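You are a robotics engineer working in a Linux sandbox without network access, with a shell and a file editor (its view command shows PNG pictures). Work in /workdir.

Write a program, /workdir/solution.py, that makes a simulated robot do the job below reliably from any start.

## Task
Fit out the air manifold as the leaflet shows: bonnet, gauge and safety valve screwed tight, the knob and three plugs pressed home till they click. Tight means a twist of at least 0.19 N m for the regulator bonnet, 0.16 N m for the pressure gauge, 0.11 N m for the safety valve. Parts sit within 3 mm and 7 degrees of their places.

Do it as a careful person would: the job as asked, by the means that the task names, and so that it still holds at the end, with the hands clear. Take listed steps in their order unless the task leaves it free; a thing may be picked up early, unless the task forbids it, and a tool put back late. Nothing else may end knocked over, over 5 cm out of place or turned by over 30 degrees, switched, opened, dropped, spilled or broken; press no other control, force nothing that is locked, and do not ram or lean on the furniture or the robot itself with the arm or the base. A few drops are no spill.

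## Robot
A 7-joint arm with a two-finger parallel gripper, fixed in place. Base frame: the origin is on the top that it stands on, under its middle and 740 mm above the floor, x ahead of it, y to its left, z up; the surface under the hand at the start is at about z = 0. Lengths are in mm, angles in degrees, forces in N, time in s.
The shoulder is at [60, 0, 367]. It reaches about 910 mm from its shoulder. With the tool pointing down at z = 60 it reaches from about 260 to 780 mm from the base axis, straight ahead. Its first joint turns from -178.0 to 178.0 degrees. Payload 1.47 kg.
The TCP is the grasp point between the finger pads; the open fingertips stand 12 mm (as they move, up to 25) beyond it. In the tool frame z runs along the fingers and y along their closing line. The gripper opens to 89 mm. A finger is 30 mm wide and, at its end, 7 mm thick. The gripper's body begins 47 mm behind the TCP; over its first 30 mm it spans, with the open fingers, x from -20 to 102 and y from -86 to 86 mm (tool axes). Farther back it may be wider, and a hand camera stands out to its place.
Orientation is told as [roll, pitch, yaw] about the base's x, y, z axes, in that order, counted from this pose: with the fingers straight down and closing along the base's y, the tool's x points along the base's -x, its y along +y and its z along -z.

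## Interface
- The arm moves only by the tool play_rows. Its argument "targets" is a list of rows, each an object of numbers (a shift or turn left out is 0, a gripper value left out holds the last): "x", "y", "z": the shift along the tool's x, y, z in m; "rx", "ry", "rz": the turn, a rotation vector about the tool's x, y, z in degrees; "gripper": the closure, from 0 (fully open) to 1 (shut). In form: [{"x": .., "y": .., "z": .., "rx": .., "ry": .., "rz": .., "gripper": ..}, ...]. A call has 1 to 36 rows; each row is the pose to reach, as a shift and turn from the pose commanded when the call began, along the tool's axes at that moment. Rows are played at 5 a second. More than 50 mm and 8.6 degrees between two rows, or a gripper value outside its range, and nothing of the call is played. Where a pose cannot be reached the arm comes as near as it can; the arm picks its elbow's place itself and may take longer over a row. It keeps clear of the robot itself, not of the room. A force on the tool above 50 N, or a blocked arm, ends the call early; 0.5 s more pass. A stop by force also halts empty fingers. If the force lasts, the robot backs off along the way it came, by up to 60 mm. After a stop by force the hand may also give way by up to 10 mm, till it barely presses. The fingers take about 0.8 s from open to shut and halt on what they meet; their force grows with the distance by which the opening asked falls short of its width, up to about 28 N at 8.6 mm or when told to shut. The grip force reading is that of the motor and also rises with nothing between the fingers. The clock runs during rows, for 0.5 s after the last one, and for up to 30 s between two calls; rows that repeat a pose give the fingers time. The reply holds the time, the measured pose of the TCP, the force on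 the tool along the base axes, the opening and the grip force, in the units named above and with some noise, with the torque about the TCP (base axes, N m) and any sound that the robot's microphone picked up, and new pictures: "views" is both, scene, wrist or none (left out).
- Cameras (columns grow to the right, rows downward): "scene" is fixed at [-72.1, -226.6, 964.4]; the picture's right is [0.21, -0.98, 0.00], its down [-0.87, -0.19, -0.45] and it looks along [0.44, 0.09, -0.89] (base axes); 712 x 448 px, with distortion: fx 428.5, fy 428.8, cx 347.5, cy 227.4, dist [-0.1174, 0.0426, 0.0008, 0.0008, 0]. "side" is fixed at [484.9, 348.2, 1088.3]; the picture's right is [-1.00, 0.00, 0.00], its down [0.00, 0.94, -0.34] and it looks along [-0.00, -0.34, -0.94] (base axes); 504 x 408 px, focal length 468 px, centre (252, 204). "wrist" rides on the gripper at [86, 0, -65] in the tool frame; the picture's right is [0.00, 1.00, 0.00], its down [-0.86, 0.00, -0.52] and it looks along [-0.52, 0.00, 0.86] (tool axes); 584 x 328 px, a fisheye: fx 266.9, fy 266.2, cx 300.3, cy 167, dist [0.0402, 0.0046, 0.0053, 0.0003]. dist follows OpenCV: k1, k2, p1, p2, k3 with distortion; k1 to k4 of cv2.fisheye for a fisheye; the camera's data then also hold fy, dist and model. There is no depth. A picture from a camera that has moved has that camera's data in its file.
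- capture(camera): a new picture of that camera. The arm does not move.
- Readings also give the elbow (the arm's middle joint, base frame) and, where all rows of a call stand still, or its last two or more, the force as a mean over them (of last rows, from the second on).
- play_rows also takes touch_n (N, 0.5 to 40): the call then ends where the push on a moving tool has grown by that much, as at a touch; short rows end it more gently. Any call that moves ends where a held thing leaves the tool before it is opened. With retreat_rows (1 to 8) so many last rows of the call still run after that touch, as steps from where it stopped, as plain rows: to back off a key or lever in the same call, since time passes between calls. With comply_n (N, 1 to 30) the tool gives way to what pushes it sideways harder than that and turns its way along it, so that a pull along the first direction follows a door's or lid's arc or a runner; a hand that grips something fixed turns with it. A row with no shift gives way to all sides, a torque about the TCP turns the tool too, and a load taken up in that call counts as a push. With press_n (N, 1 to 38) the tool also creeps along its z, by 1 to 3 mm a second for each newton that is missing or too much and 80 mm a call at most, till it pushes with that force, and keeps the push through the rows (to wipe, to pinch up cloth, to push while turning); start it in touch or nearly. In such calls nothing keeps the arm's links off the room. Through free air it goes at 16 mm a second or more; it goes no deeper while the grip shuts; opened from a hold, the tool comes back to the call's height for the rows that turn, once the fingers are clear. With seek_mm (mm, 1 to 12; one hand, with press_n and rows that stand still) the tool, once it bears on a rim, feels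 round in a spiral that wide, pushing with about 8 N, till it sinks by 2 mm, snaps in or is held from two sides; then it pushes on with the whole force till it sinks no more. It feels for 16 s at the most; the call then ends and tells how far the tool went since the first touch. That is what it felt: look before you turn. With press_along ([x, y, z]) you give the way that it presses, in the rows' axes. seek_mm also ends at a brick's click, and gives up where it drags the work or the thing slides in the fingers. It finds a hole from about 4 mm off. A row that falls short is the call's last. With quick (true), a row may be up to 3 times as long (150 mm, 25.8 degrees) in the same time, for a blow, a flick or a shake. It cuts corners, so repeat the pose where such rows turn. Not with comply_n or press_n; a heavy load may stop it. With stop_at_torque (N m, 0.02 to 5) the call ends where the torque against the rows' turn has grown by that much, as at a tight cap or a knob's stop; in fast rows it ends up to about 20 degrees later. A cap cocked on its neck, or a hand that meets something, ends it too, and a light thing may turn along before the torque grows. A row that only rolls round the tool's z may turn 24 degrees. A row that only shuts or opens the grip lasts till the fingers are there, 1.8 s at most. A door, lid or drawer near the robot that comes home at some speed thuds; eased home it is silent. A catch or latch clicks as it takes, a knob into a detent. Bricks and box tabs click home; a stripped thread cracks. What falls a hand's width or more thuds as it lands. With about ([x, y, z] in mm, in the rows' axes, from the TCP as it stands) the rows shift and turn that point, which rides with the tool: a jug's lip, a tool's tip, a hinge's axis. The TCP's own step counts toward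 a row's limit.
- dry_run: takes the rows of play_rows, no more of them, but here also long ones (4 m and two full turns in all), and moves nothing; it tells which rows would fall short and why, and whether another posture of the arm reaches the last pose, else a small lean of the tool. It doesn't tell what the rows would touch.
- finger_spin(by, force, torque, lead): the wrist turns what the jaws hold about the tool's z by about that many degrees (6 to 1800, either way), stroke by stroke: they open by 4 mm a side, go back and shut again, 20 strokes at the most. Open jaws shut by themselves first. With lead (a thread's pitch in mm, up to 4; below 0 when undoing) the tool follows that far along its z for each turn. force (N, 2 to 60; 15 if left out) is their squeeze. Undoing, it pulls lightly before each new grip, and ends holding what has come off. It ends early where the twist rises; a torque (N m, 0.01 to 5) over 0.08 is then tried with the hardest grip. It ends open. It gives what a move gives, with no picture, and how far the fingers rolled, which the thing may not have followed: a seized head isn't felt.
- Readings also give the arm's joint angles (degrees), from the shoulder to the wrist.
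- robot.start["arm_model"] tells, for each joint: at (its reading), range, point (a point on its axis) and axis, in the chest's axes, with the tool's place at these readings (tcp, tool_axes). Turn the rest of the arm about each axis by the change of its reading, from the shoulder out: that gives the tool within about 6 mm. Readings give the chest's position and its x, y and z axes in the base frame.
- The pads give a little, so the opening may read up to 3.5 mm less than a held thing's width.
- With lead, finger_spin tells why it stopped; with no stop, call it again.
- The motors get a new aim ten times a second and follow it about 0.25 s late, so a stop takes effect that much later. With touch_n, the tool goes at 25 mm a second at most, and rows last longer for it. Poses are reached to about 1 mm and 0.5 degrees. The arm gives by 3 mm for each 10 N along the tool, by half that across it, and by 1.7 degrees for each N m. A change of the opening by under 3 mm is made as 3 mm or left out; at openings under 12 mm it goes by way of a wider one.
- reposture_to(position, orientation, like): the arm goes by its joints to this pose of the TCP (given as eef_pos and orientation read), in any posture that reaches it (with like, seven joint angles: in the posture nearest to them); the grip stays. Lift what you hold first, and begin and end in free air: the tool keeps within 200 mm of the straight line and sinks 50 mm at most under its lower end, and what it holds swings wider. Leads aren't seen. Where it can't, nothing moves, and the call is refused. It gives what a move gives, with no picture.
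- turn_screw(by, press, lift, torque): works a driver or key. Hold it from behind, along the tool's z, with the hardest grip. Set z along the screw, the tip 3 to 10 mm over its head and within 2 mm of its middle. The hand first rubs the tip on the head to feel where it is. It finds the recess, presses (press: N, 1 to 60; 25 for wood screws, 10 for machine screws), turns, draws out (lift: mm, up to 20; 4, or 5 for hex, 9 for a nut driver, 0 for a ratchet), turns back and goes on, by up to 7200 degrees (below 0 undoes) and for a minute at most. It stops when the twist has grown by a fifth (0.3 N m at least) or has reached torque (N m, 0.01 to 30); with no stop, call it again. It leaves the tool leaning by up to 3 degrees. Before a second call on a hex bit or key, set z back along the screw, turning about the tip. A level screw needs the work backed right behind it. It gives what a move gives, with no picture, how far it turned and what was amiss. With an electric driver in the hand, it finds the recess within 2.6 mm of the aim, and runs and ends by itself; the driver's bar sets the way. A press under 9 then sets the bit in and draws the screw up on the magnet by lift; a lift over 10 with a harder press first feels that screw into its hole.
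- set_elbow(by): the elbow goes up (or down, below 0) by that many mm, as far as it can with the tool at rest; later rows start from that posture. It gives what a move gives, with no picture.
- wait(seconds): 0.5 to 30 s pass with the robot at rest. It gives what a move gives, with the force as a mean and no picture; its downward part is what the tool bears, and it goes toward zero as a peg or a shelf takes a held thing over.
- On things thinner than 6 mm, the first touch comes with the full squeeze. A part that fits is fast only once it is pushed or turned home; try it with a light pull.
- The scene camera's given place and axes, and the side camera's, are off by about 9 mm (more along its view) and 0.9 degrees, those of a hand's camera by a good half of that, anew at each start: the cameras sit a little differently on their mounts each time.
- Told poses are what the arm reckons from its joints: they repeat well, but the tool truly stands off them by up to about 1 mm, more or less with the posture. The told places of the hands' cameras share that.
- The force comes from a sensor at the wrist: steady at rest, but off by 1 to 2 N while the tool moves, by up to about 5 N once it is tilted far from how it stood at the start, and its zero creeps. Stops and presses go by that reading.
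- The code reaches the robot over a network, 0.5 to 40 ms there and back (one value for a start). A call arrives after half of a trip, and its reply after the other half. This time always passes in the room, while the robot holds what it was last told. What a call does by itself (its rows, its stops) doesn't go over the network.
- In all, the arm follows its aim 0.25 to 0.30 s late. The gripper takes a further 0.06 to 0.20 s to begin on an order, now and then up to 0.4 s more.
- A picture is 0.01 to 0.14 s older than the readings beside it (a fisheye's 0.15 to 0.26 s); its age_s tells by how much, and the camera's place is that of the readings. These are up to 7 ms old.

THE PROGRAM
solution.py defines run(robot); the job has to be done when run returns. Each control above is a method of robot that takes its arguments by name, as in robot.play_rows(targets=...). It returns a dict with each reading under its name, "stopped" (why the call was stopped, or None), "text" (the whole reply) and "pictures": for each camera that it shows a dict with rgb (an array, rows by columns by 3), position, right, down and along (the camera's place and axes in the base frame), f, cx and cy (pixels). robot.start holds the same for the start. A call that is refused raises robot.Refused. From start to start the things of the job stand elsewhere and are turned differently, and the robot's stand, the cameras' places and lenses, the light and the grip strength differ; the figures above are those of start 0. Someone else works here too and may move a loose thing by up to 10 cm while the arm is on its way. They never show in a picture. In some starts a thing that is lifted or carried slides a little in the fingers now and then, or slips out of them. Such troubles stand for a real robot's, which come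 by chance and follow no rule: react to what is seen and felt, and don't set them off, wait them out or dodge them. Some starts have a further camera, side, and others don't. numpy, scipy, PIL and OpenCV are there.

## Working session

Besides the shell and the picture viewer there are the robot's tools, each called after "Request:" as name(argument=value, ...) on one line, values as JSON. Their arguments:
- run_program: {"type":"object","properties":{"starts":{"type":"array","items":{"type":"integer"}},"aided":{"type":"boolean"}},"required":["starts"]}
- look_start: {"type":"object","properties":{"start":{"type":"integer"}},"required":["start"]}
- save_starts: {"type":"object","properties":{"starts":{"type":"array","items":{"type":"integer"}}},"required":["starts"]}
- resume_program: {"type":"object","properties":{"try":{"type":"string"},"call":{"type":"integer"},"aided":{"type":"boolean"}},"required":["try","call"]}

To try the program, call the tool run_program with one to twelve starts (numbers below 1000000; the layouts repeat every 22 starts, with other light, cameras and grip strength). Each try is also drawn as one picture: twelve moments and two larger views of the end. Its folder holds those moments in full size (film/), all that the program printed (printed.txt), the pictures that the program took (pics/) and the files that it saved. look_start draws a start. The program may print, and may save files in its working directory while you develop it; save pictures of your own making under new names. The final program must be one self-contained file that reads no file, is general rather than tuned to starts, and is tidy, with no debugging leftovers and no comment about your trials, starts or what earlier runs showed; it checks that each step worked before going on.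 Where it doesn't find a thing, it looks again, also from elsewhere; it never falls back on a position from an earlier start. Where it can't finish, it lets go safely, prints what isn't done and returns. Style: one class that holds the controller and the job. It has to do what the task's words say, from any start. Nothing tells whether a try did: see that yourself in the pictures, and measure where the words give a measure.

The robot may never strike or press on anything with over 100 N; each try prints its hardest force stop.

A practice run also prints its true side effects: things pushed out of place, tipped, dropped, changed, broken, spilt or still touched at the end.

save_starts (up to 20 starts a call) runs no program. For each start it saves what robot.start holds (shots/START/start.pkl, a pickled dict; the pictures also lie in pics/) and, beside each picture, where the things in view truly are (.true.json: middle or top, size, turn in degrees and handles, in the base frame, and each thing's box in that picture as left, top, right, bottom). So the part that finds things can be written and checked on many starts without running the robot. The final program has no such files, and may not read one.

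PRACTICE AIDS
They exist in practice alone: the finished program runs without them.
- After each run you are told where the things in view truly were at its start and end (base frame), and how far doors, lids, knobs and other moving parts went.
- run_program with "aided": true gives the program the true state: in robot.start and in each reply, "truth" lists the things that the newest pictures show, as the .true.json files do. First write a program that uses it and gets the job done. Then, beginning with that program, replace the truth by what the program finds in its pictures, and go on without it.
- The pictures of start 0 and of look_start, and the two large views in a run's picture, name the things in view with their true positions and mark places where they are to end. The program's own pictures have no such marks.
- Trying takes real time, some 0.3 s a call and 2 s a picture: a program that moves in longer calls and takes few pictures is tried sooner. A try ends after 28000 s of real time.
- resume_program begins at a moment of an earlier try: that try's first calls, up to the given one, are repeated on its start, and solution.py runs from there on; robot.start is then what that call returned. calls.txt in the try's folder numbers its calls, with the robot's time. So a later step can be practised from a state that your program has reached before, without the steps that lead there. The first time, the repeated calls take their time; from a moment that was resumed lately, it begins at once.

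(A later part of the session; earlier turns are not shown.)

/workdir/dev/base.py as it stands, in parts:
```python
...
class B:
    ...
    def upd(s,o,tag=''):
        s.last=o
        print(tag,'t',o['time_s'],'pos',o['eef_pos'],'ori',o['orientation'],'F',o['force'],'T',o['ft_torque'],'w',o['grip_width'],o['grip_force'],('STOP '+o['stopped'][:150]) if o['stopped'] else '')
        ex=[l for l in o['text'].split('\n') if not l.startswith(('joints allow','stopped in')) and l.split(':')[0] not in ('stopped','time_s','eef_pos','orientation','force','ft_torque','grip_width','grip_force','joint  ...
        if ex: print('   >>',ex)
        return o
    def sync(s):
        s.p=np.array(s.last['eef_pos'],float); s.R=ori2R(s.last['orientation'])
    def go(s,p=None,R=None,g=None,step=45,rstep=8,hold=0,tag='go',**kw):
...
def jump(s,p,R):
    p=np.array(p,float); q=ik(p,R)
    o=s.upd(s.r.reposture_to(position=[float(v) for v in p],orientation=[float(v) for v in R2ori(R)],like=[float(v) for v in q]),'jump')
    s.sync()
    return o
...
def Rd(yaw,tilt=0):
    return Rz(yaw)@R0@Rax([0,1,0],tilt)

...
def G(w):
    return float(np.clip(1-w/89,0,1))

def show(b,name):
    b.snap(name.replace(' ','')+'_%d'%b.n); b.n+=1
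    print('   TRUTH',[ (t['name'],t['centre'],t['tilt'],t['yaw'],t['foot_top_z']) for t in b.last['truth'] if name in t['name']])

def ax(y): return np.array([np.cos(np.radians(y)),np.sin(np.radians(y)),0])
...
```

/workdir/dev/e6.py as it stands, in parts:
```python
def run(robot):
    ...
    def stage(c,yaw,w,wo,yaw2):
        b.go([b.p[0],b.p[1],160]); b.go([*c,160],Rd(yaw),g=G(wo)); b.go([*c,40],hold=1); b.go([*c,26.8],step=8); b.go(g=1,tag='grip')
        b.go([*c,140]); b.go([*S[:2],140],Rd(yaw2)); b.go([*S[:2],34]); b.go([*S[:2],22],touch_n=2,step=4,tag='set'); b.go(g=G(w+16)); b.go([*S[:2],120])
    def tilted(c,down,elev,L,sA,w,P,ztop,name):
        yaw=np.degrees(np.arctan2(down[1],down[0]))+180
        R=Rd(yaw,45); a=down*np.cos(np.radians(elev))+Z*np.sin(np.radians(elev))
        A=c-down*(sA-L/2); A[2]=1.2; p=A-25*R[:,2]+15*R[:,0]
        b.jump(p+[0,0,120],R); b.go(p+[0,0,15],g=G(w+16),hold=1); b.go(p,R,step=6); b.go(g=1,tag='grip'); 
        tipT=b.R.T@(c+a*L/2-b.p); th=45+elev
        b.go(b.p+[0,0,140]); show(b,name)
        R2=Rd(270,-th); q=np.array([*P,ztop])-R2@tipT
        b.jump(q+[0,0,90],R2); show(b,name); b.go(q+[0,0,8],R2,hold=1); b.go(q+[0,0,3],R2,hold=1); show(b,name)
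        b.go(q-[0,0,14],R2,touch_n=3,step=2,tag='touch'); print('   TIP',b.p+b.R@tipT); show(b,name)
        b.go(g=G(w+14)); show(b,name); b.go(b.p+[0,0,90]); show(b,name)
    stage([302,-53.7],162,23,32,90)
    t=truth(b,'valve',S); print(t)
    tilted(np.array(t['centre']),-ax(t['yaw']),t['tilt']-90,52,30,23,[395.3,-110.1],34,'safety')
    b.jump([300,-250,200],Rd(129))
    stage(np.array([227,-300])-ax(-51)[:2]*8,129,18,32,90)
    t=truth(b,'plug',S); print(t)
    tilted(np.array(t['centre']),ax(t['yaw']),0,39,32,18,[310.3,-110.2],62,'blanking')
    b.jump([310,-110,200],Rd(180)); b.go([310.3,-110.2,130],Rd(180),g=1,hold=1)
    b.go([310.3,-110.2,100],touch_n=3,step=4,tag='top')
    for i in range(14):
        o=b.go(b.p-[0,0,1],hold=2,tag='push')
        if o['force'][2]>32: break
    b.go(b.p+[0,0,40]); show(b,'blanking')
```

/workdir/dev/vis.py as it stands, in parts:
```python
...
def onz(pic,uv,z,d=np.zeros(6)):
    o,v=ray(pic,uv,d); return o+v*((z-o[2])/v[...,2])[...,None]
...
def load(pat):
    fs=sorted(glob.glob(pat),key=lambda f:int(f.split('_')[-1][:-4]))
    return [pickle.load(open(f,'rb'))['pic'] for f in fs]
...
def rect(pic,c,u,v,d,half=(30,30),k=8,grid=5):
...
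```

```bash
cd /workdir; grep -vE "^go .*[0-9] $|>> \['mean force: [^']*'\]$" runs/009*/printed.txt | cut -c1-160; cat > /tmp/t.py <<'E'
exec(open('dev/vis.py').read())
P=load('runs/009_start0/hand*.pkl')
a=np.array([-0.0005,-0.341,-0.9401]); C=np.array([484.9,348.2,1088.3]); c=C+a*360
zt=np.array([1.,0,0]); y=np.cross(zt,a)
cv2.imwrite('/tmp/a.png',np.hstack([rect(p,c+zt*70-zt*60,y,-zt,np.zeros(6),(120,110),2.6,10) for p in P]))
E
python3 /tmp/t.py
```

```text
side h3 t 125.0 pos [489.7, -76.3, 55.7] ori [-0.2, 0.0, 180.0] F [0.0, 0.8, 0.3] T [0.0, 0.0, 0.01] w 0.0 22.0 STOP stopped in row 5: the force on the tool cha
side h12 t 129.1 pos [490.7, -69.6, 46.9] ori [-0.1, 0.1, 180.0] F [-0.1, 1.1, 0.7] T [-0.04, -0.06, 0.0] w 0.0 23.2 STOP stopped in row 5: the force on the too
side h22 t 133.2 pos [490.0, -69.6, 37.2] ori [-0.1, 0.0, 179.9] F [0.1, 1.2, 0.5] T [-0.06, 0.01, 0.01] w 0.0 22.8 STOP stopped in row 5: the force on the tool
side h32 t 137.3 pos [489.8, -69.6, 27.3] ori [0.0, 0.0, 179.9] F [-0.1, 1.4, 0.3] T [-0.06, -0.05, 0.0] w 0.0 22.6 STOP stopped in row 5: the force on the tool
fit h3 t 144.3 pos [350.0, -92.0, 83.1] ori [-0.1, 0.0, 179.9] F [0.4, 1.1, 0.2] T [-0.02, 0.01, 0.01] w 0.0 22.0 STOP stopped in row 5: the force on the tool c
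fit h15 t 148.4 pos [350.5, -85.3, 71.9] ori [-0.2, 0.1, 179.7] F [0.6, 1.2, 0.2] T [-0.03, 0.0, 0.01] w 0.0 22.2 STOP stopped in row 5: the force on the tool c
fit h26 t 152.5 pos [350.4, -85.2, 60.5] ori [0.3, 0.2, 179.7] F [0.4, 0.8, 0.3] T [-0.03, -0.03, 0.01] w 0.0 22.7 STOP stopped in row 5: the force on the tool 
go t 154.2 pos [350.0, -85.1, 75.1] ori [-0.4, 0.2, -179.2] F [0.4, 2.1, 0.7] T [0.02, -0.02, 0.02] w 0.0 0.0 STOP stopped in row 3: the force on the tool passe
   >> ['stops so far: 1, the hardest at 50 N']
   >> ['mean force: [0.65, 2.3, 0.73]', 'stops so far: 1, the hardest at 50 N']
go t 155.9 pos [349.5, -85.7, 74.0] ori [-0.7, -0.1, -177.1] F [-0.1, 3.8, 1.6] T [0.0, 0.04, 0.0] w 0.0 0.1 STOP stopped in row 2: the force on the tool passed
   >> ['stops so far: 2, the hardest at 64 N']
fit- h36 t 156.9 pos [349.5, -85.6, 73.9] ori [-0.6, 0.0, -177.2] F [0.6, 2.6, 0.5] T [0.0, 0.01, 0.01] w 0.0 0.0 STOP stopped in row 2: the force on the tool c
   >> ['stops so far: 2, the hardest at 64 N']
go t 157.8 pos [349.2, -85.6, 73.5] ori [-1.0, -0.3, -176.1] F [0.3, 2.4, 0.8] T [0.02, 0.0, 0.01] w 0.0 0.1 STOP stopped in row 2: the force on the tool passed
   >> ['stops so far: 3, the hardest at 64 N']
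   >> ['mean force: [0.45, 2.51, 0.89]', 'stops so far: 3, the hardest at 64 N']
go t 159.5 pos [348.6, -85.5, 72.1] ori [-1.4, -0.6, -174.7] F [0.0, 3.0, 2.4] T [0.03, 0.02, 0.01] w 0.0 0.0 STOP stopped in row 3: the force on the tool passe
   >> ['stops so far: 4, the hardest at 76 N']
fit- h46 t 160.4 pos [348.3, -85.4, 71.3] ori [-1.2, -0.7, -174.7] F [0.4, 2.3, -1.2] T [0.04, 0.0, 0.01] w 0.0 0.0 STOP stopped in row 2: the force on the tool
   >> ['stops so far: 4, the hardest at 76 N']
go t 161.3 pos [348.2, -85.3, 70.5] ori [-1.1, -0.9, -174.2] F [0.1, 2.8, 0.6] T [0.02, 0.01, 0.0] w 0.0 0.0 STOP stopped in row 2: the force on the tool passed
   >> ['stops so far: 5, the hardest at 76 N']
   >> ['mean force: [0.08, 2.91, 0.72]', 'stops so far: 5, the hardest at 76 N']
go t 163.0 pos [348.0, -85.4, 67.9] ori [-1.3, -1.0, -173.2] F [0.3, 3.6, 0.8] T [-0.01, 0.0, 0.03] w 0.0 0.2 STOP stopped in row 2: the force on the tool passe
   >> ['stops so far: 6, the hardest at 76 N']
fit- h58 t 164.0 pos [347.8, -85.1, 66.7] ori [-1.4, -1.0, -173.7] F [0.4, 3.3, -0.5] T [0.01, 0.0, 0.02] w 0.0 0.1 STOP stopped in row 2: the force on the tool
   >> ['stops so far: 6, the hardest at 76 N']
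go t 164.9 pos [347.5, -85.0, 65.5] ori [-1.2, -1.1, -173.4] F [-0.3, 3.9, 1.1] T [-0.02, -0.02, 0.0] w 0.0 0.1 STOP stopped in row 2: the force on the tool pas
   >> ['stops so far: 7, the hardest at 76 N']
   >> ['stops so far: 7, the hardest at 76 N']
   >> ['stops so far: 7, the hardest at 76 N']
jump t 171.0 pos [555.0, 226.2, 750.3] ori [-90.6, -70.1, 90.7] F [2.9, -2.2, 3.2] T [0.02, 0.51, 0.4] w 0.0 0.1 
   >> ['stops so far: 7, the hardest at 76 N']
   >> ['mean force: [2.85, -2.27, 3.15]', 'stops so far: 7, the hardest at 76 N']
[555.2 225.8 750.1] [[ 4.15841725e-03  7.29445559e-04  9.99991088e-01]
 [-3.40354148e-01  9.40297039e-01  7.29445559e-04]
 [-9.40288127e-01 -3.40354148e-01  4.15841725e-03]]
   >> ['mean force: [2.88, -2.27, 3.16]', 'stops so far: 7, the hardest at 76 N']
[555.2 225.8 750. ] [[ 4.15841725e-03  7.29445559e-04  9.99991088e-01]
 [-3.40354148e-01  9.40297039e-01  7.29445559e-04]
 [-9.40288127e-01 -3.40354148e-01  4.15841725e-03]]
   >> ['stops so far: 7, the hardest at 76 N']
   >> ['mean force: [2.97, -2.28, 3.32]', 'stops so far: 7, the hardest at 76 N']
[554.7 224.7 750.3] [[-1.11022302e-16  1.74532837e-03  9.99998477e-01]
 [ 9.39094252e-01  3.43659171e-01 -5.99799013e-04]
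 [-3.43659695e-01  9.39092822e-01 -1.63902784e-03]]
```

View /tmp/a.png

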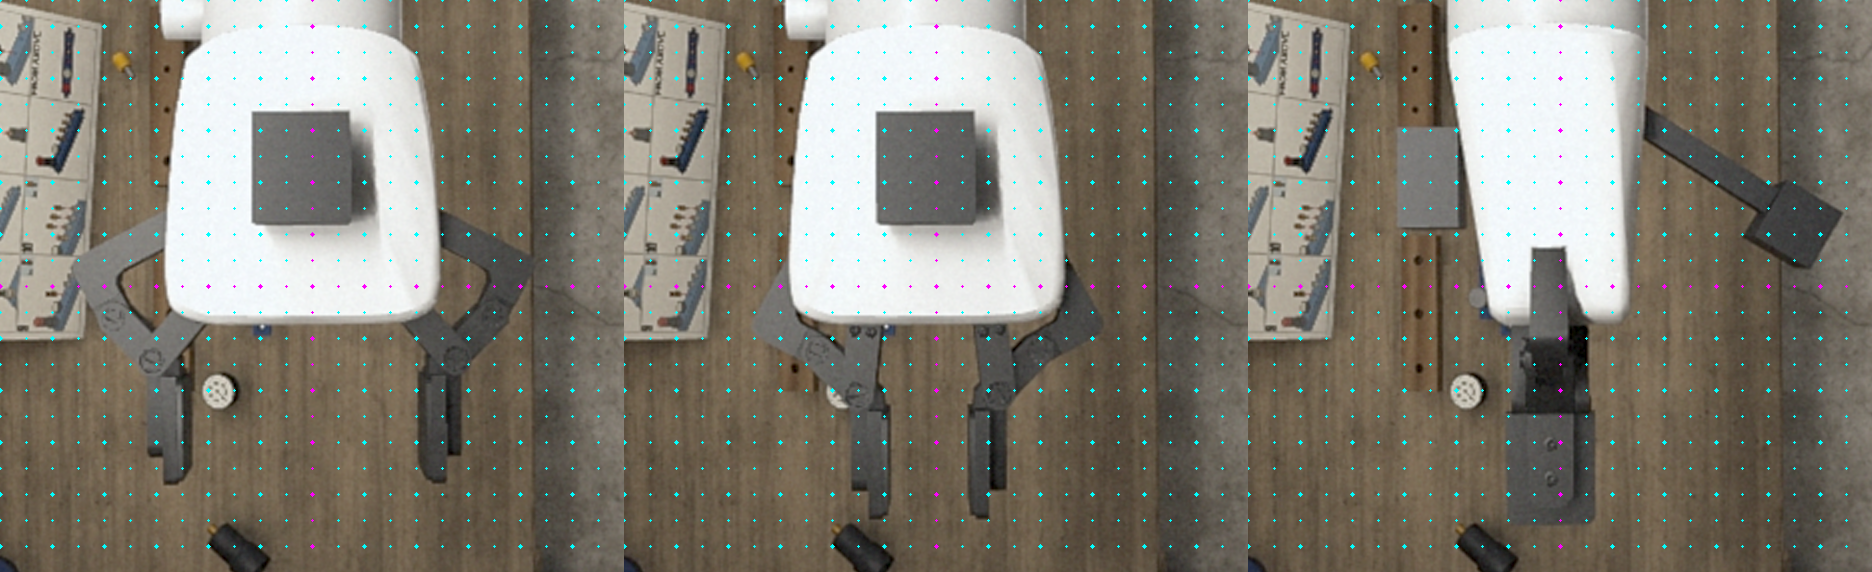

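```bash
cd /workdir; python3 - <<'E'
s=open('dev/base.py').read()
s=s.replace("        if ex: print('   >>',ex)\n","        if ex: print('   >>',ex)\n        if o['stopped'] and 'passed its limit' in o['stopped']: raise SystemError('hit')\n")
open('dev/base.py','w').write(s)
s=open('dev/e6.py').read()
s=s.replace("b.go([*c,40],hold=1); b.go([*c,26.8],step=8);","b.go([*c,65],hold=1); b.go([*c,26.8],Rd(yaw),step=8,touch_n=5);")
s=s.replace("stage([302,-53.7],162,23,32,90)","stage([288.9,-49.4],162,23,25,90)")
s=s.replace("stage(np.array([227,-300])-ax(-51)[:2]*8,129,18,32,90)","stage(np.array([227,-300])-ax(-51)[:2]*8,129,18,30,90)")
s=s.replace("b.go(p,R,step=6)","b.go(p,R,step=6,touch_n=5)")
s+='''
    b.go([310,-110,200]); b.jump([400,-110,200],Rd(180)); b.go([395.3,-110.1,140],Rd(180),g=G(36),hold=1); show(b,'safety')
'''
open('dev/e6.py','w').write(s)
E
cat dev/base.py dev/e6.py > solution.py
```

```text
(no output)
```

Request:
resume_program(try="006_start0", call=93, aided=true)

```text
start 0: the program crashed; ended at 178 s after 49 calls; force stops 0; side effects: am plug0 is still touched; picture: runs/010_start0/film.png
truly, at the start (base frame, mm): valve poppet middle [406.0, -177.0, 18.0], turned -11.0 degrees; nylon piston middle [567.0, 6.0, 13.0], turned -9.0 degrees; coil spring middle [568.0, 90.0, 14.0], turned -77.0 degrees; spring seat middle [720.0, -205.0, 9.0], turned -56.0 degrees; regulator bonnet middle [842.0, -142.0, 21.0], turned -124.0 degrees; regulator knob middle [431.0, -48.0, 10.0], turned -147.0 degrees; pressure gauge middle [644.0, -153.0, 21.0], turned -179.0 degrees; safety valve middle [306.0, -55.0, 11.0], turned 162.0 degrees; blanking plug middle [194.0, -32.0, 9.0], turned -152.0 degrees; blanking plug middle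 [64.0, -251.0, 9.0], turned 57.0 degrees; blanking plug middle [227.0, -300.0, 9.0], turned -51.0 degrees; drilled block middle [550.0, -230.0, 9.0], turned 180.0 degrees; plug block middle [270.0, -230.0, 12.0], turned 180.0 degrees; leaflet middle [368.0, -449.0, 133.0], turned 176.0 degrees
truly, at the end (base frame, mm): nylon piston middle [525.0, -110.0, 59.0], turned -21.0 degrees; coil spring middle [525.0, -110.0, 76.0], turned -76.0 degrees; spring seat middle [525.0, -110.0, 90.0], turned -56.0 degrees; regulator bonnet middle [842.0, -142.0, 21.0], turned -124.0 degrees; regulator knob middle [431.0, -48.0, 10.0], turned -147.0 degrees; pressure gauge middle [644.0, -153.0, 21.0], turned -179.0 degrees; safety valve middle [412.0, 12.0, 11.0], turned 67.0 degrees; blanking plug middle [194.0, -32.0, 149.0], turned 77.0 degrees; blanking plug middle [64.0, -251.0, 9.0], turned 57.0 degrees; blanking plug middle [228.0, -299.0, 9.0], turned -52.0 degrees; plug block middle [270.0, -230.0, 12.0], turned 180.0 degrees; drilled block middle [550.0, -230.0, 9.0], turned 180.0 degrees
uch as was asked; the commanded pose now lies on the row's line, as far along as the tool got
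go t 169.6 pos [423.6, 34.5, 43.0] ori [-0.4, 0.2, 90.4] F [0.2, 0.2, 0.6] T [-0.02, 0.0, 0.0] w 34.0 0.2 
   >> ['mean force: [0.2, 0.1, 1.61]']
go t 170.7 pos [420.2, 30.7, 119.6] ori [-0.4, 0.2, 90.3] F [0.0, 0.2, 0.1] T [-0.04, -0.01, 0.01] w 34.0 0.1 
{'name': 'blanking plug', 'centre': [194.0, -32.0, 9.0], 'size': [18.0, 18.0, 39.0], 'yaw': -152.0, 'tilt': 90, 'foot_top_z': [0.0, 18.0]}
jump t 172.9 pos [211.4, -22.6, 149.1] ori [-0.2, 44.9, 27.7] F [-0.6, 2.8, -0.2] T [-0.33, -0.05, 0.27] w 34.0 0.1 
go t 174.4 pos [210.7, -23.1, 45.4] ori [-0.2, 45.0, 27.8] F [-0.7, 3.1, -0.2] T [-0.38, -0.05, 0.31] w 34.0 0.1 
go t 175.6 pos [211.8, -22.7, 28.6] ori [-0.1, 45.0, 27.8] F [-0.4, 2.8, -0.2] T [-0.35, -0.01, 0.28] w 34.0 0.1 
grip t 176.8 pos [211.6, -22.6, 28.5] ori [-0.1, 44.9, 27.8] F [-0.6, 3.0, -0.1] T [-0.35, -0.04, 0.3] w 17.9 28.2 
   >> ['mean force: [-0.57, 2.91, -0.21]']
go t 178.2 pos [211.5, -22.9, 168.7] ori [0.2, 45.0, 28.1] F [-0.3, 3.0, -0.4] T [-0.36, 0.01, 0.29] w 17.9 28.3 
   TRUTH [('blanking plug', [194.0, -32.0, 149.0], 90, 84.0, [140.0, 158.0]), ('blanking plug', [64.0, -251.0, 9.0], 90, 57.0, [0.0, 18.0]), ('blanking plug', [228.0, -299.0, 9.0], 90, -52.0, [-2.0, 19.0])]
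Traceback (most recent call last):
  File "solution.py", line 127, in run
    tilted(np.array(t['centre']),ax(t['yaw']),0,39,32,18,[310.3,-110.2],62,'blanking')
    ~~~~~~^^^^^^^^^^^^^^^^^^^^^^^^^^^^^^^^^^^^^^^^^^^^^^^^^^^^^^^^^^^^^^^^^^^^^^^^^^^^
  File "solution.py", line 118, in tilted
    b.jump(q+[0,0,90],R2); show(b,name); b.go(q+[0,0,8],R2,hold=1); b.go(q+[0,0,3],R2,hold=1); show(b,name)
    ~~~~~~^^^^^^^^^^^^^^^
  File "solution.py", line 85, in jump
    o=s.upd(s.r.reposture_to(position=[float(v) for v in p],orientation=[float(v) for v in R2ori(R)],like=[float(v) for v in q]),'jump')
            ~~~~~~~~~~~~~~~~^^^^^^^^^^^^^^^^^^^^^^^^^^^^^^^^^^^^^^^^^^^^^^^^^^^^^^^^^^^^^^^^^^^^^^^^^^^^^^^^^^^^^^^^^^^^^^^^^^^^
Refused: it found no way there; nothing moved
```

```bash
cd /workdir; grep -vE "^go .*[0-9] $|>> \['mean force: [^']*'\]$" runs/010*/printed.txt | cut -c1-200
```

```text
grip t 126.6 pos [289.7, -49.5, 26.6] ori [0.0, -0.1, 162.1] F [0.2, 0.1, 0.4] T [0.01, 0.01, -0.01] w 18.9 27.2 
set t 132.8 pos [420.1, 29.7, 26.6] ori [-0.2, 0.1, 90.1] F [0.1, -0.2, 1.2] T [0.0, 0.04, 0.0] w 18.9 27.9 STOP stopped in row 3: the force on the tool changed by as much as was asked; the commanded 
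{'name': 'safety valve', 'centre': [417.0, 12.0, 12.0], 'size': [23.0, 23.0, 52.0], 'yaw': 163.0, 'tilt': 94, 'foot_top_z': [-5.0, 28.0]}
jump t 137.8 pos [406.4, 15.5, 149.6] ori [0.1, 44.9, 163.1] F [1.2, -0.8, 1.6] T [0.13, 0.27, 0.05] w 38.4 0.0 
go t 140.2 pos [408.1, 14.3, 46.2] ori [-0.3, 45.1, 162.7] F [1.5, -0.6, 4.7] T [0.19, 0.21, 0.06] w 38.9 0.1 STOP stopped in row 2: the force on the tool changed by as much as was asked; the commande
grip t 141.6 pos [406.7, 15.2, 45.7] ori [0.2, 44.7, 163.0] F [1.2, -0.9, 1.8] T [0.13, 0.26, 0.06] w 0.0 22.7 STOP stopped in row 1: the held thing left the tool; the commanded pose is now the measur
   TRUTH [('safety valve', [423.0, 11.0, 11.0], 94, -166.0, [-4.0, 26.0])]
jump t 146.0 pos [395.2, -76.1, 158.5] ori [0.0, -49.2, -89.8] F [-0.1, 3.0, 0.5] T [-0.25, -0.03, 0.01] w 0.0 22.8 
   TRUTH [('safety valve', [423.0, 11.0, 11.0], 94, -166.0, [-4.0, 26.0])]
   TRUTH [('safety valve', [423.0, 11.0, 11.0], 94, -166.0, [-4.0, 26.0])]
touch t 150.3 pos [396.0, -75.4, 61.2] ori [0.3, -49.1, -89.9] F [-0.1, 3.5, 0.9] T [-0.27, -0.04, 0.02] w 0.0 22.5 STOP stopped in row 8: the force on the tool changed by as much as was asked; the co
   TIP [ 396.19316326 -109.64954648   26.67187679]
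   TRUTH [('safety valve', [423.0, 11.0, 11.0], 94, -166.0, [-4.0, 26.0])]
   TRUTH [('safety valve', [423.0, 11.0, 11.0], 94, -166.0, [-4.0, 26.0])]
   TRUTH [('safety valve', [423.0, 11.0, 11.0], 94, -166.0, [-4.0, 26.0])]
jump t 154.8 pos [300.1, -250.1, 199.3] ori [-0.1, 0.0, 129.2] F [0.4, 0.0, -0.2] T [-0.02, 0.05, 0.01] w 36.8 0.1 
go t 159.7 pos [222.1, -293.9, 42.0] ori [0.2, 0.2, 129.0] F [0.0, -0.3, 0.6] T [0.01, 0.01, 0.01] w 29.9 0.2 STOP stopped in row 4: the force on the tool changed by as much as was asked; the commande
grip t 160.9 pos [222.1, -294.1, 42.1] ori [-0.1, -0.2, 128.9] F [0.1, -0.1, 0.3] T [-0.01, 0.0, 0.01] w 0.0 22.8 
set t 167.4 pos [423.6, 34.4, 42.8] ori [-0.4, 0.2, 90.4] F [-1.1, 0.7, 3.1] T [-0.05, 0.0, -0.01] w 0.0 22.7 STOP stopped in row 2: the force on the tool changed by as much as was asked; the commande
{'name': 'blanking plug', 'centre': [194.0, -32.0, 9.0], 'size': [18.0, 18.0, 39.0], 'yaw': -152.0, 'tilt': 90, 'foot_top_z': [0.0, 18.0]}
jump t 172.9 pos [211.4, -22.6, 149.1] ori [-0.2, 44.9, 27.7] F [-0.6, 2.8, -0.2] T [-0.33, -0.05, 0.27] w 34.0 0.1 
grip t 176.8 pos [211.6, -22.6, 28.5] ori [-0.1, 44.9, 27.8] F [-0.6, 3.0, -0.1] T [-0.35, -0.04, 0.3] w 17.9 28.2 
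   TRUTH [('blanking plug', [194.0, -32.0, 149.0], 90, 84.0, [140.0, 158.0]), ('blanking plug', [64.0, -251.0, 9.0], 90, 57.0, [0.0, 18.0]), ('blanking plug', [228.0, -299.0, 9.0], 90, -52.0, [-2.0, 1
Traceback (most recent call last):
  File "solution.py", line 127, in run
    tilted(np.array(t['centre']),ax(t['yaw']),0,39,32,18,[310.3,-110.2],62,'blanking')
    ~~~~~~^^^^^^^^^^^^^^^^^^^^^^^^^^^^^^^^^^^^^^^^^^^^^^^^^^^^^^^^^^^^^^^^^^^^^^^^^^^^
  File "solution.py", line 118, in tilted
    b.jump(q+[0,0,90],R2); show(b,name); b.go(q+[0,0,8],R2,hold=1); b.go(q+[0,0,3],R2,hold=1); show(b,name)
    ~~~~~~^^^^^^^^^^^^^^^
  File "solution.py", line 85, in jump
    o=s.upd(s.r.reposture_to(position=[float(v) for v in p],orientation=[float(v) for v in R2ori(R)],like=[float(v) for v in q]),'jump')
            ~~~~~~~~~~~~~~~~^^^^^^^^^^^^^^^^^^^^^^^^^^^^^^^^^^^^^^^^^^^^^^^^^^^^^^^^^^^^^^^^^^^^^^^^^^^^^^^^^^^^^^^^^^^^^^^^^^^^
Refused: it found no way there; nothing moved
```

```bash
cd /workdir; cat > /tmp/t.py <<'E'
exec(open('dev/vis.py').read())
ims=[]
for s in (0,3,22):
    p=pickle.load(open(f'shots/{s}/start.pkl','rb'))['pictures']['scene']
    ims.append(rect(p,[0,0,100],[1,0,0],[0,1,0],np.zeros(6),(250,250),1.2,25))
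d=np.load('/tmp/d0.npy'); P=load('runs/004_start0/man*.pkl')
r2=np.hstack([rect(P[15],[550,-230,18],[1,0,0],[0,1,0],d,(150,50),3,10),rect(P[10],[270,-230,24],[1,0,0],[0,1,0],d,(150,50),3,10)])
r3=rect(P[2],[400,-110,33.2],[1,0,0],[0,1,0],d,(200,40),4.5,10)
cv2.imwrite('/tmp/a.png',np.vstack([np.hstack(ims),r2,r3]))
p=P[10]; print(onz(p,np.array([[58,157],[8,30]]),100,d))
E
python3 /tmp/t.py; python3 - <<'E'
import re,numpy as np
for f in ('runs/004_start0','runs/005_start16'):
    prev=None
    for l in open('/workdir/'+f+'/printed.txt'):
        m=re.search(r'^(\w*) t ([\d.]+) pos (\[.*?\]).*J (\[.*?\])',l)
        if m:
            t=float(m.group(2)); J=np.array(eval(m.group(4))); p=np.array(eval(m.group(3)))
            if m.group(1)=='jump' and prev: print(f'{t-prev[0]:.1f}s',np.round(J-prev[1]).astype(int),int(np.linalg.norm(p-prev[2])),end=' | ')
            prev=(t,J,p)
E
```

```text
[[ 175.6  -119.93  100.  ]
 [ 146.46  -36.73  100.  ]]
4.9s [-16 -27  26  36 -29 -36 212] 61 | 3.0s [ -54  -29  -13   42 -112  -93  -75] 207 | 3.8s [  12   -5   30   -1  147   74 -112] 44 | 2.1s [-13   1   2   0  16  -1 -67] 26 | 4.0s [ 13 -25   4  20 -16  -9 163] 65 | 3.2s [  97  -42 -106    4   54  -13  -94] 25 | 4.0s [ 15 -16  -1  20 -21 -17 164] 66 | 2.2s [ 47  -8 -55   4  30  -6 -74] 26 | 3.9s [ 22 -13 -11  20 -19 -19 160] 65 | 2.8s [  25   19  -34  -32    9   36 -103] 62 | 2.2s [ 12   4  -2  -6 -20   9  68] 33 | 3.2s [ -40   16   32  -28   28   32 -120] 61 | 2.1s [ 10   6   0 -11 -20  13  67] 33 | 3.4s [ -34   30   37  -28   54   23 -133] 62 | 2.2s [  2   1  11  -2 -22   4  72] 33 | 2.6s [  5  22  -9 -42   1  43 -90] 62 | 4.4s [ -45  -70   22   81 -157 -100  180] 399 | 5.4s [  24    4   -8   -4  160   87 -237] 61 | 2.3s [ 17  -1   2   0 -20   3  77] 33 | 2.2s [  4  25  -7 -31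 -21  27 -73] 62 | 2.3s [  6  -4   6   6 -23  -3  73] 33 | 2.9s [ -1  -1   6  26 -61 -35 105] 105 | 2.9s [   3   13  -13  -22   60   19 -108] 62 | 2.0s [-10  -4   5   7  14  -8 -62] 24 | 1.7s [ -5   8   4 -12  -3  12 -43] 22 | 4.9s [ 18  -2  -4   4 -26  -4 213] 57 | 1.7s [ -2   8   0 -12   6  11  38] 22 | 2.3s [  6 -22  13  39 -36 -45 -78] 213 | 2.7s [ 11   7 -14 -14  54  20 -98] 42 | 3.1s [ 13   5  -3  -8 -25   9 119] 46 | 2.0s [-15 -12  -8  26   2 -36 -67] 147 | 2.2s [-10  10   8 -22  29  31 -74] 42 | 3.2s [ 16   1  -6  -1 -27   1 122] 48 | 3.7s [ -54  -23    2   25 -148  -74   12] 325 | 
```

View /tmp/a.png

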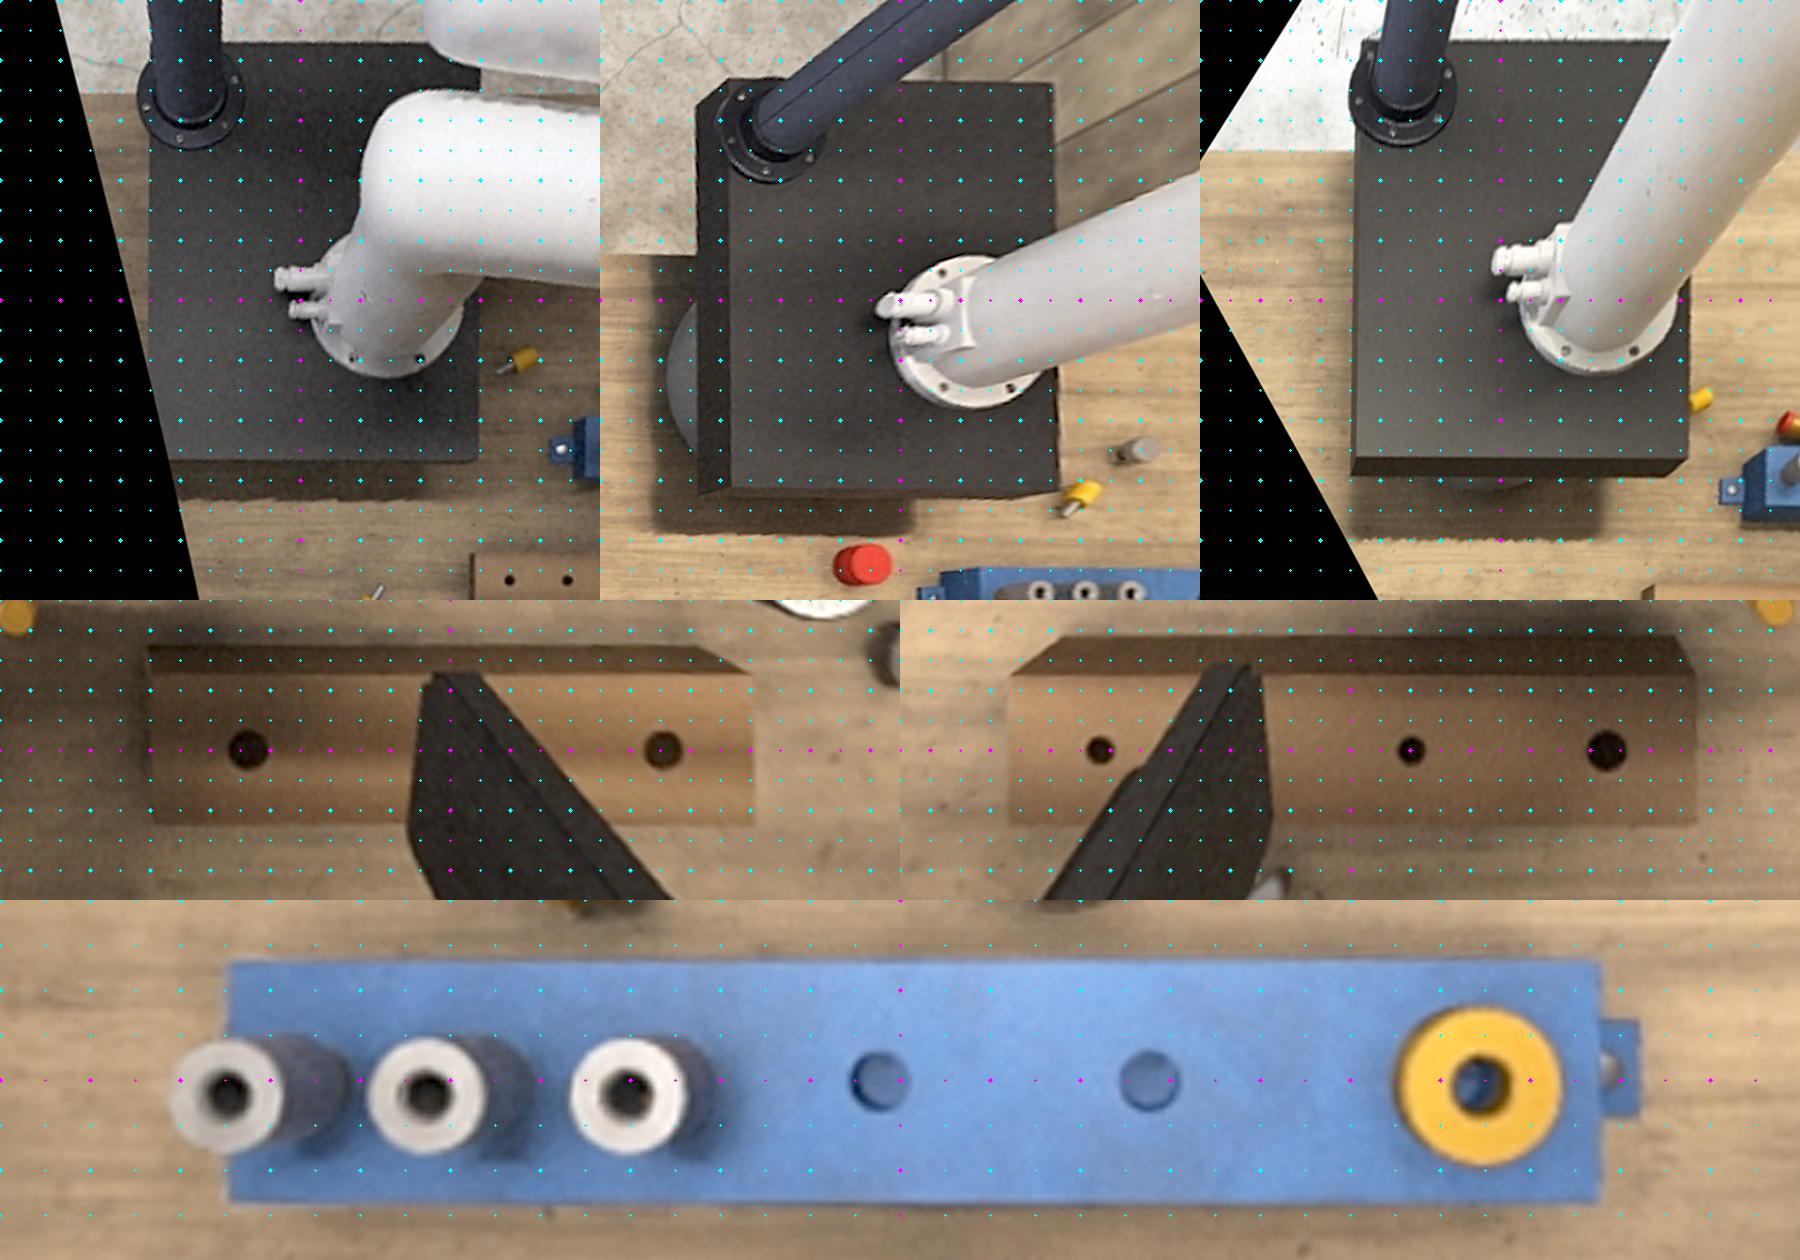

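```bash
cd /workdir; cat > dev/e8.py <<'E'
def run(robot):
    b=B(robot); np.set_printoptions(precision=2,suppress=True)
    p0=np.array([430.,130,300]); R=Rd(200)
    b.go([b.p[0],b.p[1],400]); b.jump(p0,R)
    cmd=p0.copy()
    def mv(p,n=1,hold=0,**kw):
        nonlocal cmd
        rows=[dict(zip('xyz',map(float,R.T@(p-cmd)*min(1,(i+1)/n)/1000))) for i in range(n+hold)]
        o=robot.play_rows(targets=rows,**kw); cmd=np.array(p,float)
        return np.array(o['eef_pos']),o
    rng=np.random.default_rng(0)
    for k in range(3):
        T=p0+np.r_[rng.uniform(-50,50,2),-100]
        e,o=mv(T+[0,0,50],3); s=f'fast {e-cmd}'
        e,o=mv(T+[0,0,8],2); s+=f' down {e-cmd}'
        e=np.array(robot.wait(seconds=1)['eef_pos']); s+=f' wait {e-cmd}'
        for j in range(3):
            e,o=mv(cmd-[0,0,2],2); s+=f' slow {e-cmd}'
        print(s); T=cmd.copy(); s='   corr'
        for j in range(4):
            e,o=mv(cmd+(T-e)*.7); s+=f' {e-T}'
        print(s,o['time_s'])
E
cat dev/base.py dev/e8.py > solution.py
```

```text
(no output)
```

Request:
run_program(starts=[16,19,15,18])

```text
start 16: the program ran to its end; ended at 35 s after 32 calls; force stops 0; side effects: none; picture: runs/011_start16/film.png
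truly, at the start (base frame, mm): valve poppet middle [724.0, 328.0, 18.0], turned 87.0 degrees; nylon piston middle [561.0, 565.0, 13.0], turned -109.0 degrees; coil spring middle [560.0, 397.0, 14.0], turned -106.0 degrees; spring seat middle [340.0, 166.0, 9.0], turned 76.0 degrees; regulator bonnet middle [280.0, 431.0, 21.0], turned 28.0 degrees; regulator knob middle [437.0, 279.0, 10.0], turned -63.0 degrees; pressure gauge middle [453.0, 540.0, 21.0], turned 132.0 degrees; safety valve middle [390.0, 365.0, 11.0], turned 38.0 degrees; blanking plug middle [361.0, 212.0, 9.0], turned 6.0 degrees; blanking plug middle [229.0, 99.0, 9.0], turned -120.0 degrees; blanking plug middle [361.0, 9.0, 9.0], turned 122.0 degrees; drilled block middle [587.0, 332.0, 9.0], turned -135.0 degrees; plug block middle [389.0, 134.0, 12.0], turned -135.0 degrees; leaflet middle [637.0, 53.0, 133.0], turned -140.0 degrees
truly, at the end (base frame, mm): valve poppet middle [724.0, 328.0, 18.0], turned 87.0 degrees; nylon piston middle [561.0, 565.0, 13.0], turned -109.0 degrees; coil spring middle [560.0, 397.0, 14.0], turned -106.0 degrees; spring seat middle [340.0, 166.0, 9.0], turned 76.0 degrees; regulator bonnet middle [280.0, 431.0, 21.0], turned 28.0 degrees; regulator knob middle [437.0, 279.0, 10.0], turned -63.0 degrees; pressure gauge middle [453.0, 540.0, 21.0], turned 132.0 degrees; safety valve middle [390.0, 365.0, 11.0], turned 38.0 degrees; blanking plug middle [361.0, 212.0, 9.0], turned 6.0 degrees; blanking plug middle [229.0, 99.0, 9.0], turned -120.0 degrees; blanking plug middle [361.0, 9.0, 9.0], turned 122.0 degrees; plug block middle [389.0, 134.0, 12.0], turned -135.0 degrees; leaflet middle [637.0, 53.0, 133.0], turned -140.0 degrees; drilled block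 middle [587.0, 332.0, 9.0], turned -135.0 degrees
go t 1.4 pos [431.8, 313.7, 400.5] ori [0.0, 0.0, 0.0] F [-0.1, 0.2, 0.2] T [-0.02, -0.01, -0.01] w 88.8 0.1 
jump t 4.9 pos [430.0, 130.1, 300.2] ori [0.2, 0.1, -159.9] F [0.0, 0.1, 0.2] T [-0.03, 0.0, 0.0] w 88.8 0.1 
fast [ 0.1  -0.38  0.2 ] down [-0.2  -0.48  0.4 ] wait [-0.2  -0.48  0.2 ] slow [-0.2  -0.48  0.1 ] slow [ 0.2  -0.48 -0.1 ] slow [ 0.3  -0.08 -0.2 ]
   corr [ 0.3  -0.08  0.  ] [-0.6   0.72  0.  ] [-0.6  -0.38  0.  ] [ 0.5  -0.48 -0.2 ] 14.3
fast [-0.2  -0.35 -0.3 ] down [-0.3  -0.15  0.1 ] wait [-0.3  -0.15  0.  ] slow [ 0.   -0.05  0.  ] slow [ 0.4  -0.05 -0.3 ] slow [-0.3  -0.15 -0.1 ]
   corr [-0.3  -0.15  0.  ] [ 0.8  -0.15 -0.4 ] [-0.4  -0.15  0.6 ] [ 0.4   0.05 -0.3 ] 23.8
fast [ 0.17 -0.88  0.2 ] down [0.27 0.12 0.3 ] wait [0.17 0.02 0.2 ] slow [0.17 0.12 0.9 ] slow [0.47 0.02 0.6 ] slow [0.57 0.22 0.4 ]
   corr [-0.33  0.02  0.5 ] [-0.23  0.02  0.6 ] [ 0.67  0.32 -0.5 ] [-0.03 -0.98 -0.5 ] 34.9

start 19: the program ran to its end; ended at 33 s after 32 calls; force stops 0; side effects: none; picture: runs/011_start19/film.png
truly, at the start (base frame, mm): valve poppet middle [513.0, 479.0, 18.0], turned 176.0 degrees; nylon piston middle [540.0, 558.0, 13.0], turned 111.0 degrees; coil spring middle [736.0, 369.0, 14.0], turned -164.0 degrees; spring seat middle [753.0, 422.0, 9.0], turned 29.0 degrees; regulator bonnet middle [396.0, 495.0, 21.0], turned 153.0 degrees; regulator knob middle [335.0, 387.0, 10.0], turned -95.0 degrees; pressure gauge middle [457.0, 380.0, 21.0], turned -98.0 degrees; safety valve middle [479.0, 147.0, 11.0], turned -151.0 degrees; blanking plug middle [308.0, -30.0, 9.0], turned -96.0 degrees; blanking plug middle [492.0, 222.0, 9.0], turned -53.0 degrees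; blanking plug middle [344.0, 312.0, 9.0], turned 153.0 degrees; plug block middle [384.0, 112.0, 12.0], turned -133.0 degrees; drilled block middle [622.0, 297.0, 9.0], turned -135.0 degrees
truly, at the end (base frame, mm): valve poppet middle [513.0, 479.0, 18.0], turned 176.0 degrees; nylon piston middle [540.0, 558.0, 13.0], turned 111.0 degrees; coil spring middle [736.0, 369.0, 14.0], turned -164.0 degrees; spring seat middle [753.0, 422.0, 9.0], turned 29.0 degrees; regulator bonnet middle [396.0, 495.0, 21.0], turned 153.0 degrees; regulator knob middle [335.0, 387.0, 10.0], turned -95.0 degrees; pressure gauge middle [457.0, 380.0, 21.0], turned -98.0 degrees; safety valve middle [479.0, 147.0, 11.0], turned -151.0 degrees; blanking plug middle [308.0, -30.0, 9.0], turned -96.0 degrees; blanking plug middle [492.0, 222.0, 9.0], turned -53.0 degrees; blanking plug middle [344.0, 312.0, 9.0], turned 153.0 degrees; plug block middle [384.0, 112.0, 12.0], turned -133.0 degrees; leaflet middle [710.0, 98.0, 133.0], turned -133.0 degrees; drilled block middle [622.0, 297.0, 9.0], turned -135.0 degrees
go t 1.2 pos [331.9, 366.7, 399.8] ori [0.0, 0.0, -0.1] F [-0.5, -0.2, -0.4] T [0.01, -0.06, 0.0] w 88.9 0.1 
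jump t 4.4 pos [429.9, 129.8, 300.2] ori [-0.1, -0.2, -160.2] F [-0.4, 0.1, 0.0] T [-0.01, -0.05, 0.0] w 88.9 0.0 
fast [ 0.2   0.12 -0.5 ] down [ 0.1  -0.08  0.4 ] wait [-0.1  -0.28  0.1 ] slow [-0.1  -0.08 -0.4 ] slow [-0.1  -0.38 -0.6 ] slow [-0.2  -0.28  0.3 ]
   corr [-0.1  -0.28  0.4 ] [ 0.   -0.08 -0.7 ] [-0.2   0.92  0.1 ] [ 0.   -0.08  0.2 ] 13.5
fast [-0.3  -0.55 -0.5 ] down [-0.1  -0.15  0.  ] wait [-0.4  -0.15  0.1 ] slow [-0.3  -0.15 -0.4 ] slow [-0.5  -0.15 -0.6 ] slow [ 0.2  -0.05  0.1 ]
   corr [0.2  0.05 0.2 ] [0.2  0.05 0.2 ] [0.2  0.05 0.2 ] [ 0.    0.05 -0.2 ] 22.8
fast [ 0.17 -0.08 -0.1 ] down [ 0.27 -0.18  0.3 ] wait [-0.03 -0.38  0.3 ] slow [0.17 0.12 0.1 ] slow [0.17 0.32 0.8 ] slow [0.17 0.32 0.  ]
   corr [0.27 0.32 0.2 ] [0.27 0.32 0.2 ] [-0.63 -0.78  0.5 ] [ 0.37  0.42 -0.6 ] 33.4

start 15: the program ran to its end; ended at 33 s after 32 calls; force stops 0; side effects: none; picture: runs/011_start15/film.png
truly, at the start (base frame, mm): valve poppet middle [495.0, 229.0, 18.0], turned -77.0 degrees; nylon piston middle [518.0, 270.0, 13.0], turned 120.0 degrees; coil spring middle [561.0, 352.0, 14.0], turned 126.0 degrees; spring seat middle [473.0, 335.0, 9.0], turned -8.0 degrees; regulator bonnet middle [728.0, 345.0, 21.0], turned -106.0 degrees; regulator knob middle [189.0, 32.0, 10.0], turned 14.0 degrees; pressure gauge middle [382.0, 14.0, 21.0], turned 137.0 degrees; safety valve middle [487.0, 125.0, 11.0], turned 29.0 degrees; blanking plug middle [547.0, 3.0, 9.0], turned -29.0 degrees; blanking plug middle [296.0, -85.0, 9.0], turned 54.0 degrees; blanking plug middle [372.0, -174.0, 9.0], turned 99.0 degrees; drilled block middle [552.0, 85.0, 9.0], turned -135.0 degrees
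truly, at the end (base frame, mm): valve poppet middle [495.0, 229.0, 18.0], turned -77.0 degrees; nylon piston middle [518.0, 270.0, 13.0], turned 120.0 degrees; coil spring middle [561.0, 352.0, 14.0], turned 126.0 degrees; spring seat middle [473.0, 335.0, 9.0], turned -8.0 degrees; regulator bonnet middle [728.0, 345.0, 21.0], turned -106.0 degrees; regulator knob middle [189.0, 32.0, 10.0], turned 14.0 degrees; pressure gauge middle [382.0, 14.0, 21.0], turned 137.0 degrees; safety valve middle [487.0, 125.0, 11.0], turned 29.0 degrees; blanking plug middle [547.0, 3.0, 9.0], turned -29.0 degrees; blanking plug middle [296.0, -85.0, 9.0], turned 54.0 degrees; blanking plug middle [372.0, -174.0, 9.0], turned 99.0 degrees; drilled block middle [552.0, 85.0, 9.0], turned -135.0 degrees; plug block middle [354.0, -113.0, 12.0], turned -135.0 degrees; leaflet middle [583.0, -166.0, 133.0], turned -134.0 degrees
go t 1.2 pos [462.5, 267.2, 400.0] ori [0.1, 0.0, -0.1] F [-0.1, 0.1, -0.2] T [-0.01, -0.01, 0.0] w 88.7 0.0 
jump t 4.8 pos [430.3, 129.8, 299.8] ori [-0.1, -0.2, -160.1] F [-0.1, 0.3, 0.2] T [-0.05, 0.0, 0.02] w 88.7 0.0 
fast [-0.4  -0.18  0.  ] down [-0.3  -0.08 -0.5 ] wait [-0.2  -0.08  0.  ] slow [ 0.1  -0.08 -0.6 ] slow [ 0.   -0.18 -0.6 ] slow [0.   0.02 0.3 ]
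   corr [-0.2  -0.08 -0.8 ] [-0.3  -0.28  0.4 ] [-0.3  -0.28  0.3 ] [0.7  0.12 0.3 ] 14.2
fast [ 0.1  -0.35 -0.4 ] down [0.2  0.35 0.2 ] wait [0.   0.25 0.5 ] slow [-0.2   0.05  0.2 ] slow [0.3  0.15 0.  ] slow [-0.5   0.15 -0.1 ]
   corr [ 0.8   0.15 -0.2 ] [-0.3   0.05 -0.4 ] [-0.6   0.05  0.7 ] [ 0.8   0.25 -0.4 ] 23.7
fast [-0.23  0.22 -0.5 ] down [ 0.17  0.12 -0.7 ] wait [ 0.17  0.02 -0.5 ] slow [ 0.17 -0.18 -0.2 ] slow [0.07 0.02 0.4 ] slow [ 0.27 -0.08  0.1 ]
   corr [ 0.07 -0.08  0.1 ] [ 0.17 -0.08  0.2 ] [ 0.17 -0.08  0.1 ] [ 0.17 -0.08  0.1 ] 33.3

start 18: the program ran to its end; ended at 32 s after 32 calls; force stops 0; side effects: none; picture: runs/011_start18/film.png
truly, at the start (base frame, mm): valve poppet middle [523.0, 175.0, 18.0], turned -105.0 degrees; nylon piston middle [524.0, 537.0, 13.0], turned 32.0 degrees; coil spring middle [683.0, 342.0, 14.0], turned 12.0 degrees; spring seat middle [722.0, 474.0, 9.0], turned 8.0 degrees; regulator bonnet middle [385.0, 511.0, 21.0], turned 119.0 degrees; regulator knob middle [204.0, 229.0, 10.0], turned 11.0 degrees; pressure gauge middle [572.0, 385.0, 21.0], turned -119.0 degrees; safety valve middle [297.0, 10.0, 11.0], turned -117.0 degrees; blanking plug middle [277.0, 122.0, 9.0], turned -133.0 degrees; blanking plug middle [310.0, 286.0, 9.0], turned -115.0 degrees; blanking plug middle [321.0, 399.0, 9.0], turned -173.0 degrees
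truly, at the end (base frame, mm): valve poppet middle [523.0, 175.0, 18.0], turned -105.0 degrees; nylon piston middle [524.0, 537.0, 13.0], turned 32.0 degrees; coil spring middle [683.0, 342.0, 14.0], turned 12.0 degrees; spring seat middle [722.0, 474.0, 9.0], turned 8.0 degrees; regulator bonnet middle [385.0, 511.0, 21.0], turned 119.0 degrees; regulator knob middle [204.0, 229.0, 10.0], turned 11.0 degrees; pressure gauge middle [572.0, 385.0, 21.0], turned -119.0 degrees; safety valve middle [297.0, 10.0, 11.0], turned -117.0 degrees; blanking plug middle [277.0, 122.0, 9.0], turned -133.0 degrees; blanking plug middle [310.0, 286.0, 9.0], turned -115.0 degrees; blanking plug middle [321.0, 399.0, 9.0], turned -173.0 degrees; plug block middle [389.0, 134.0, 12.0], turned -135.0 degrees; leaflet middle [648.0, 89.0, 133.0], turned -138.0 degrees; drilled block middle [587.0, 332.0, 9.0], turned -135.0 degrees
go t 1.0 pos [118.1, 510.4, 399.2] ori [0.0, 0.0, 0.0] F [0.0, 0.0, 0.1] T [0.0, -0.01, 0.0] w 88.8 0.0 
jump t 3.6 pos [430.1, 130.0, 299.8] ori [-0.3, -0.1, -160.1] F [-0.3, 0.0, 0.0] T [0.0, -0.05, 0.01] w 88.8 0.0 
fast [0.4  0.02 0.3 ] down [0.3  0.22 0.4 ] wait [0.1  0.22 0.5 ] slow [-0.1  -0.38  0.  ] slow [-0.1  -0.08 -0.5 ] slow [-0.2  -0.18 -0.5 ]
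   corr [-0.2  -0.18 -0.4 ] [-0.3   0.82  0.6 ] [ 0.9  -0.38  0.7 ] [-0.1  -0.28 -0.5 ] 13.1
fast [-0.1  -0.05 -0.3 ] down [0.1  0.05 0.  ] wait [ 0.   -0.05  0.  ] slow [ 0.2  -0.05 -0.4 ] slow [-0.4   0.25 -0.3 ] slow [-0.1   0.15  0.5 ]
   corr [ 0.1  -0.05 -0.7 ] [-0.1   0.25  0.1 ] [0.   0.25 0.1 ] [0.   0.25 0.1 ] 22.6
fast [ 0.17  0.12 -0.8 ] down [-0.23  0.42 -0.4 ] wait [-0.33  0.42 -0.1 ] slow [-0.33  0.52 -0.6 ] slow [-0.33  0.52 -0.5 ] slow [-0.23  0.42  0.6 ]
   corr [-0.33 -0.68 -0.8 ] [-0.23  0.42  0.6 ] [ 0.77  0.32 -0.6 ] [-0.23  0.22  0.3 ] 32.0
```

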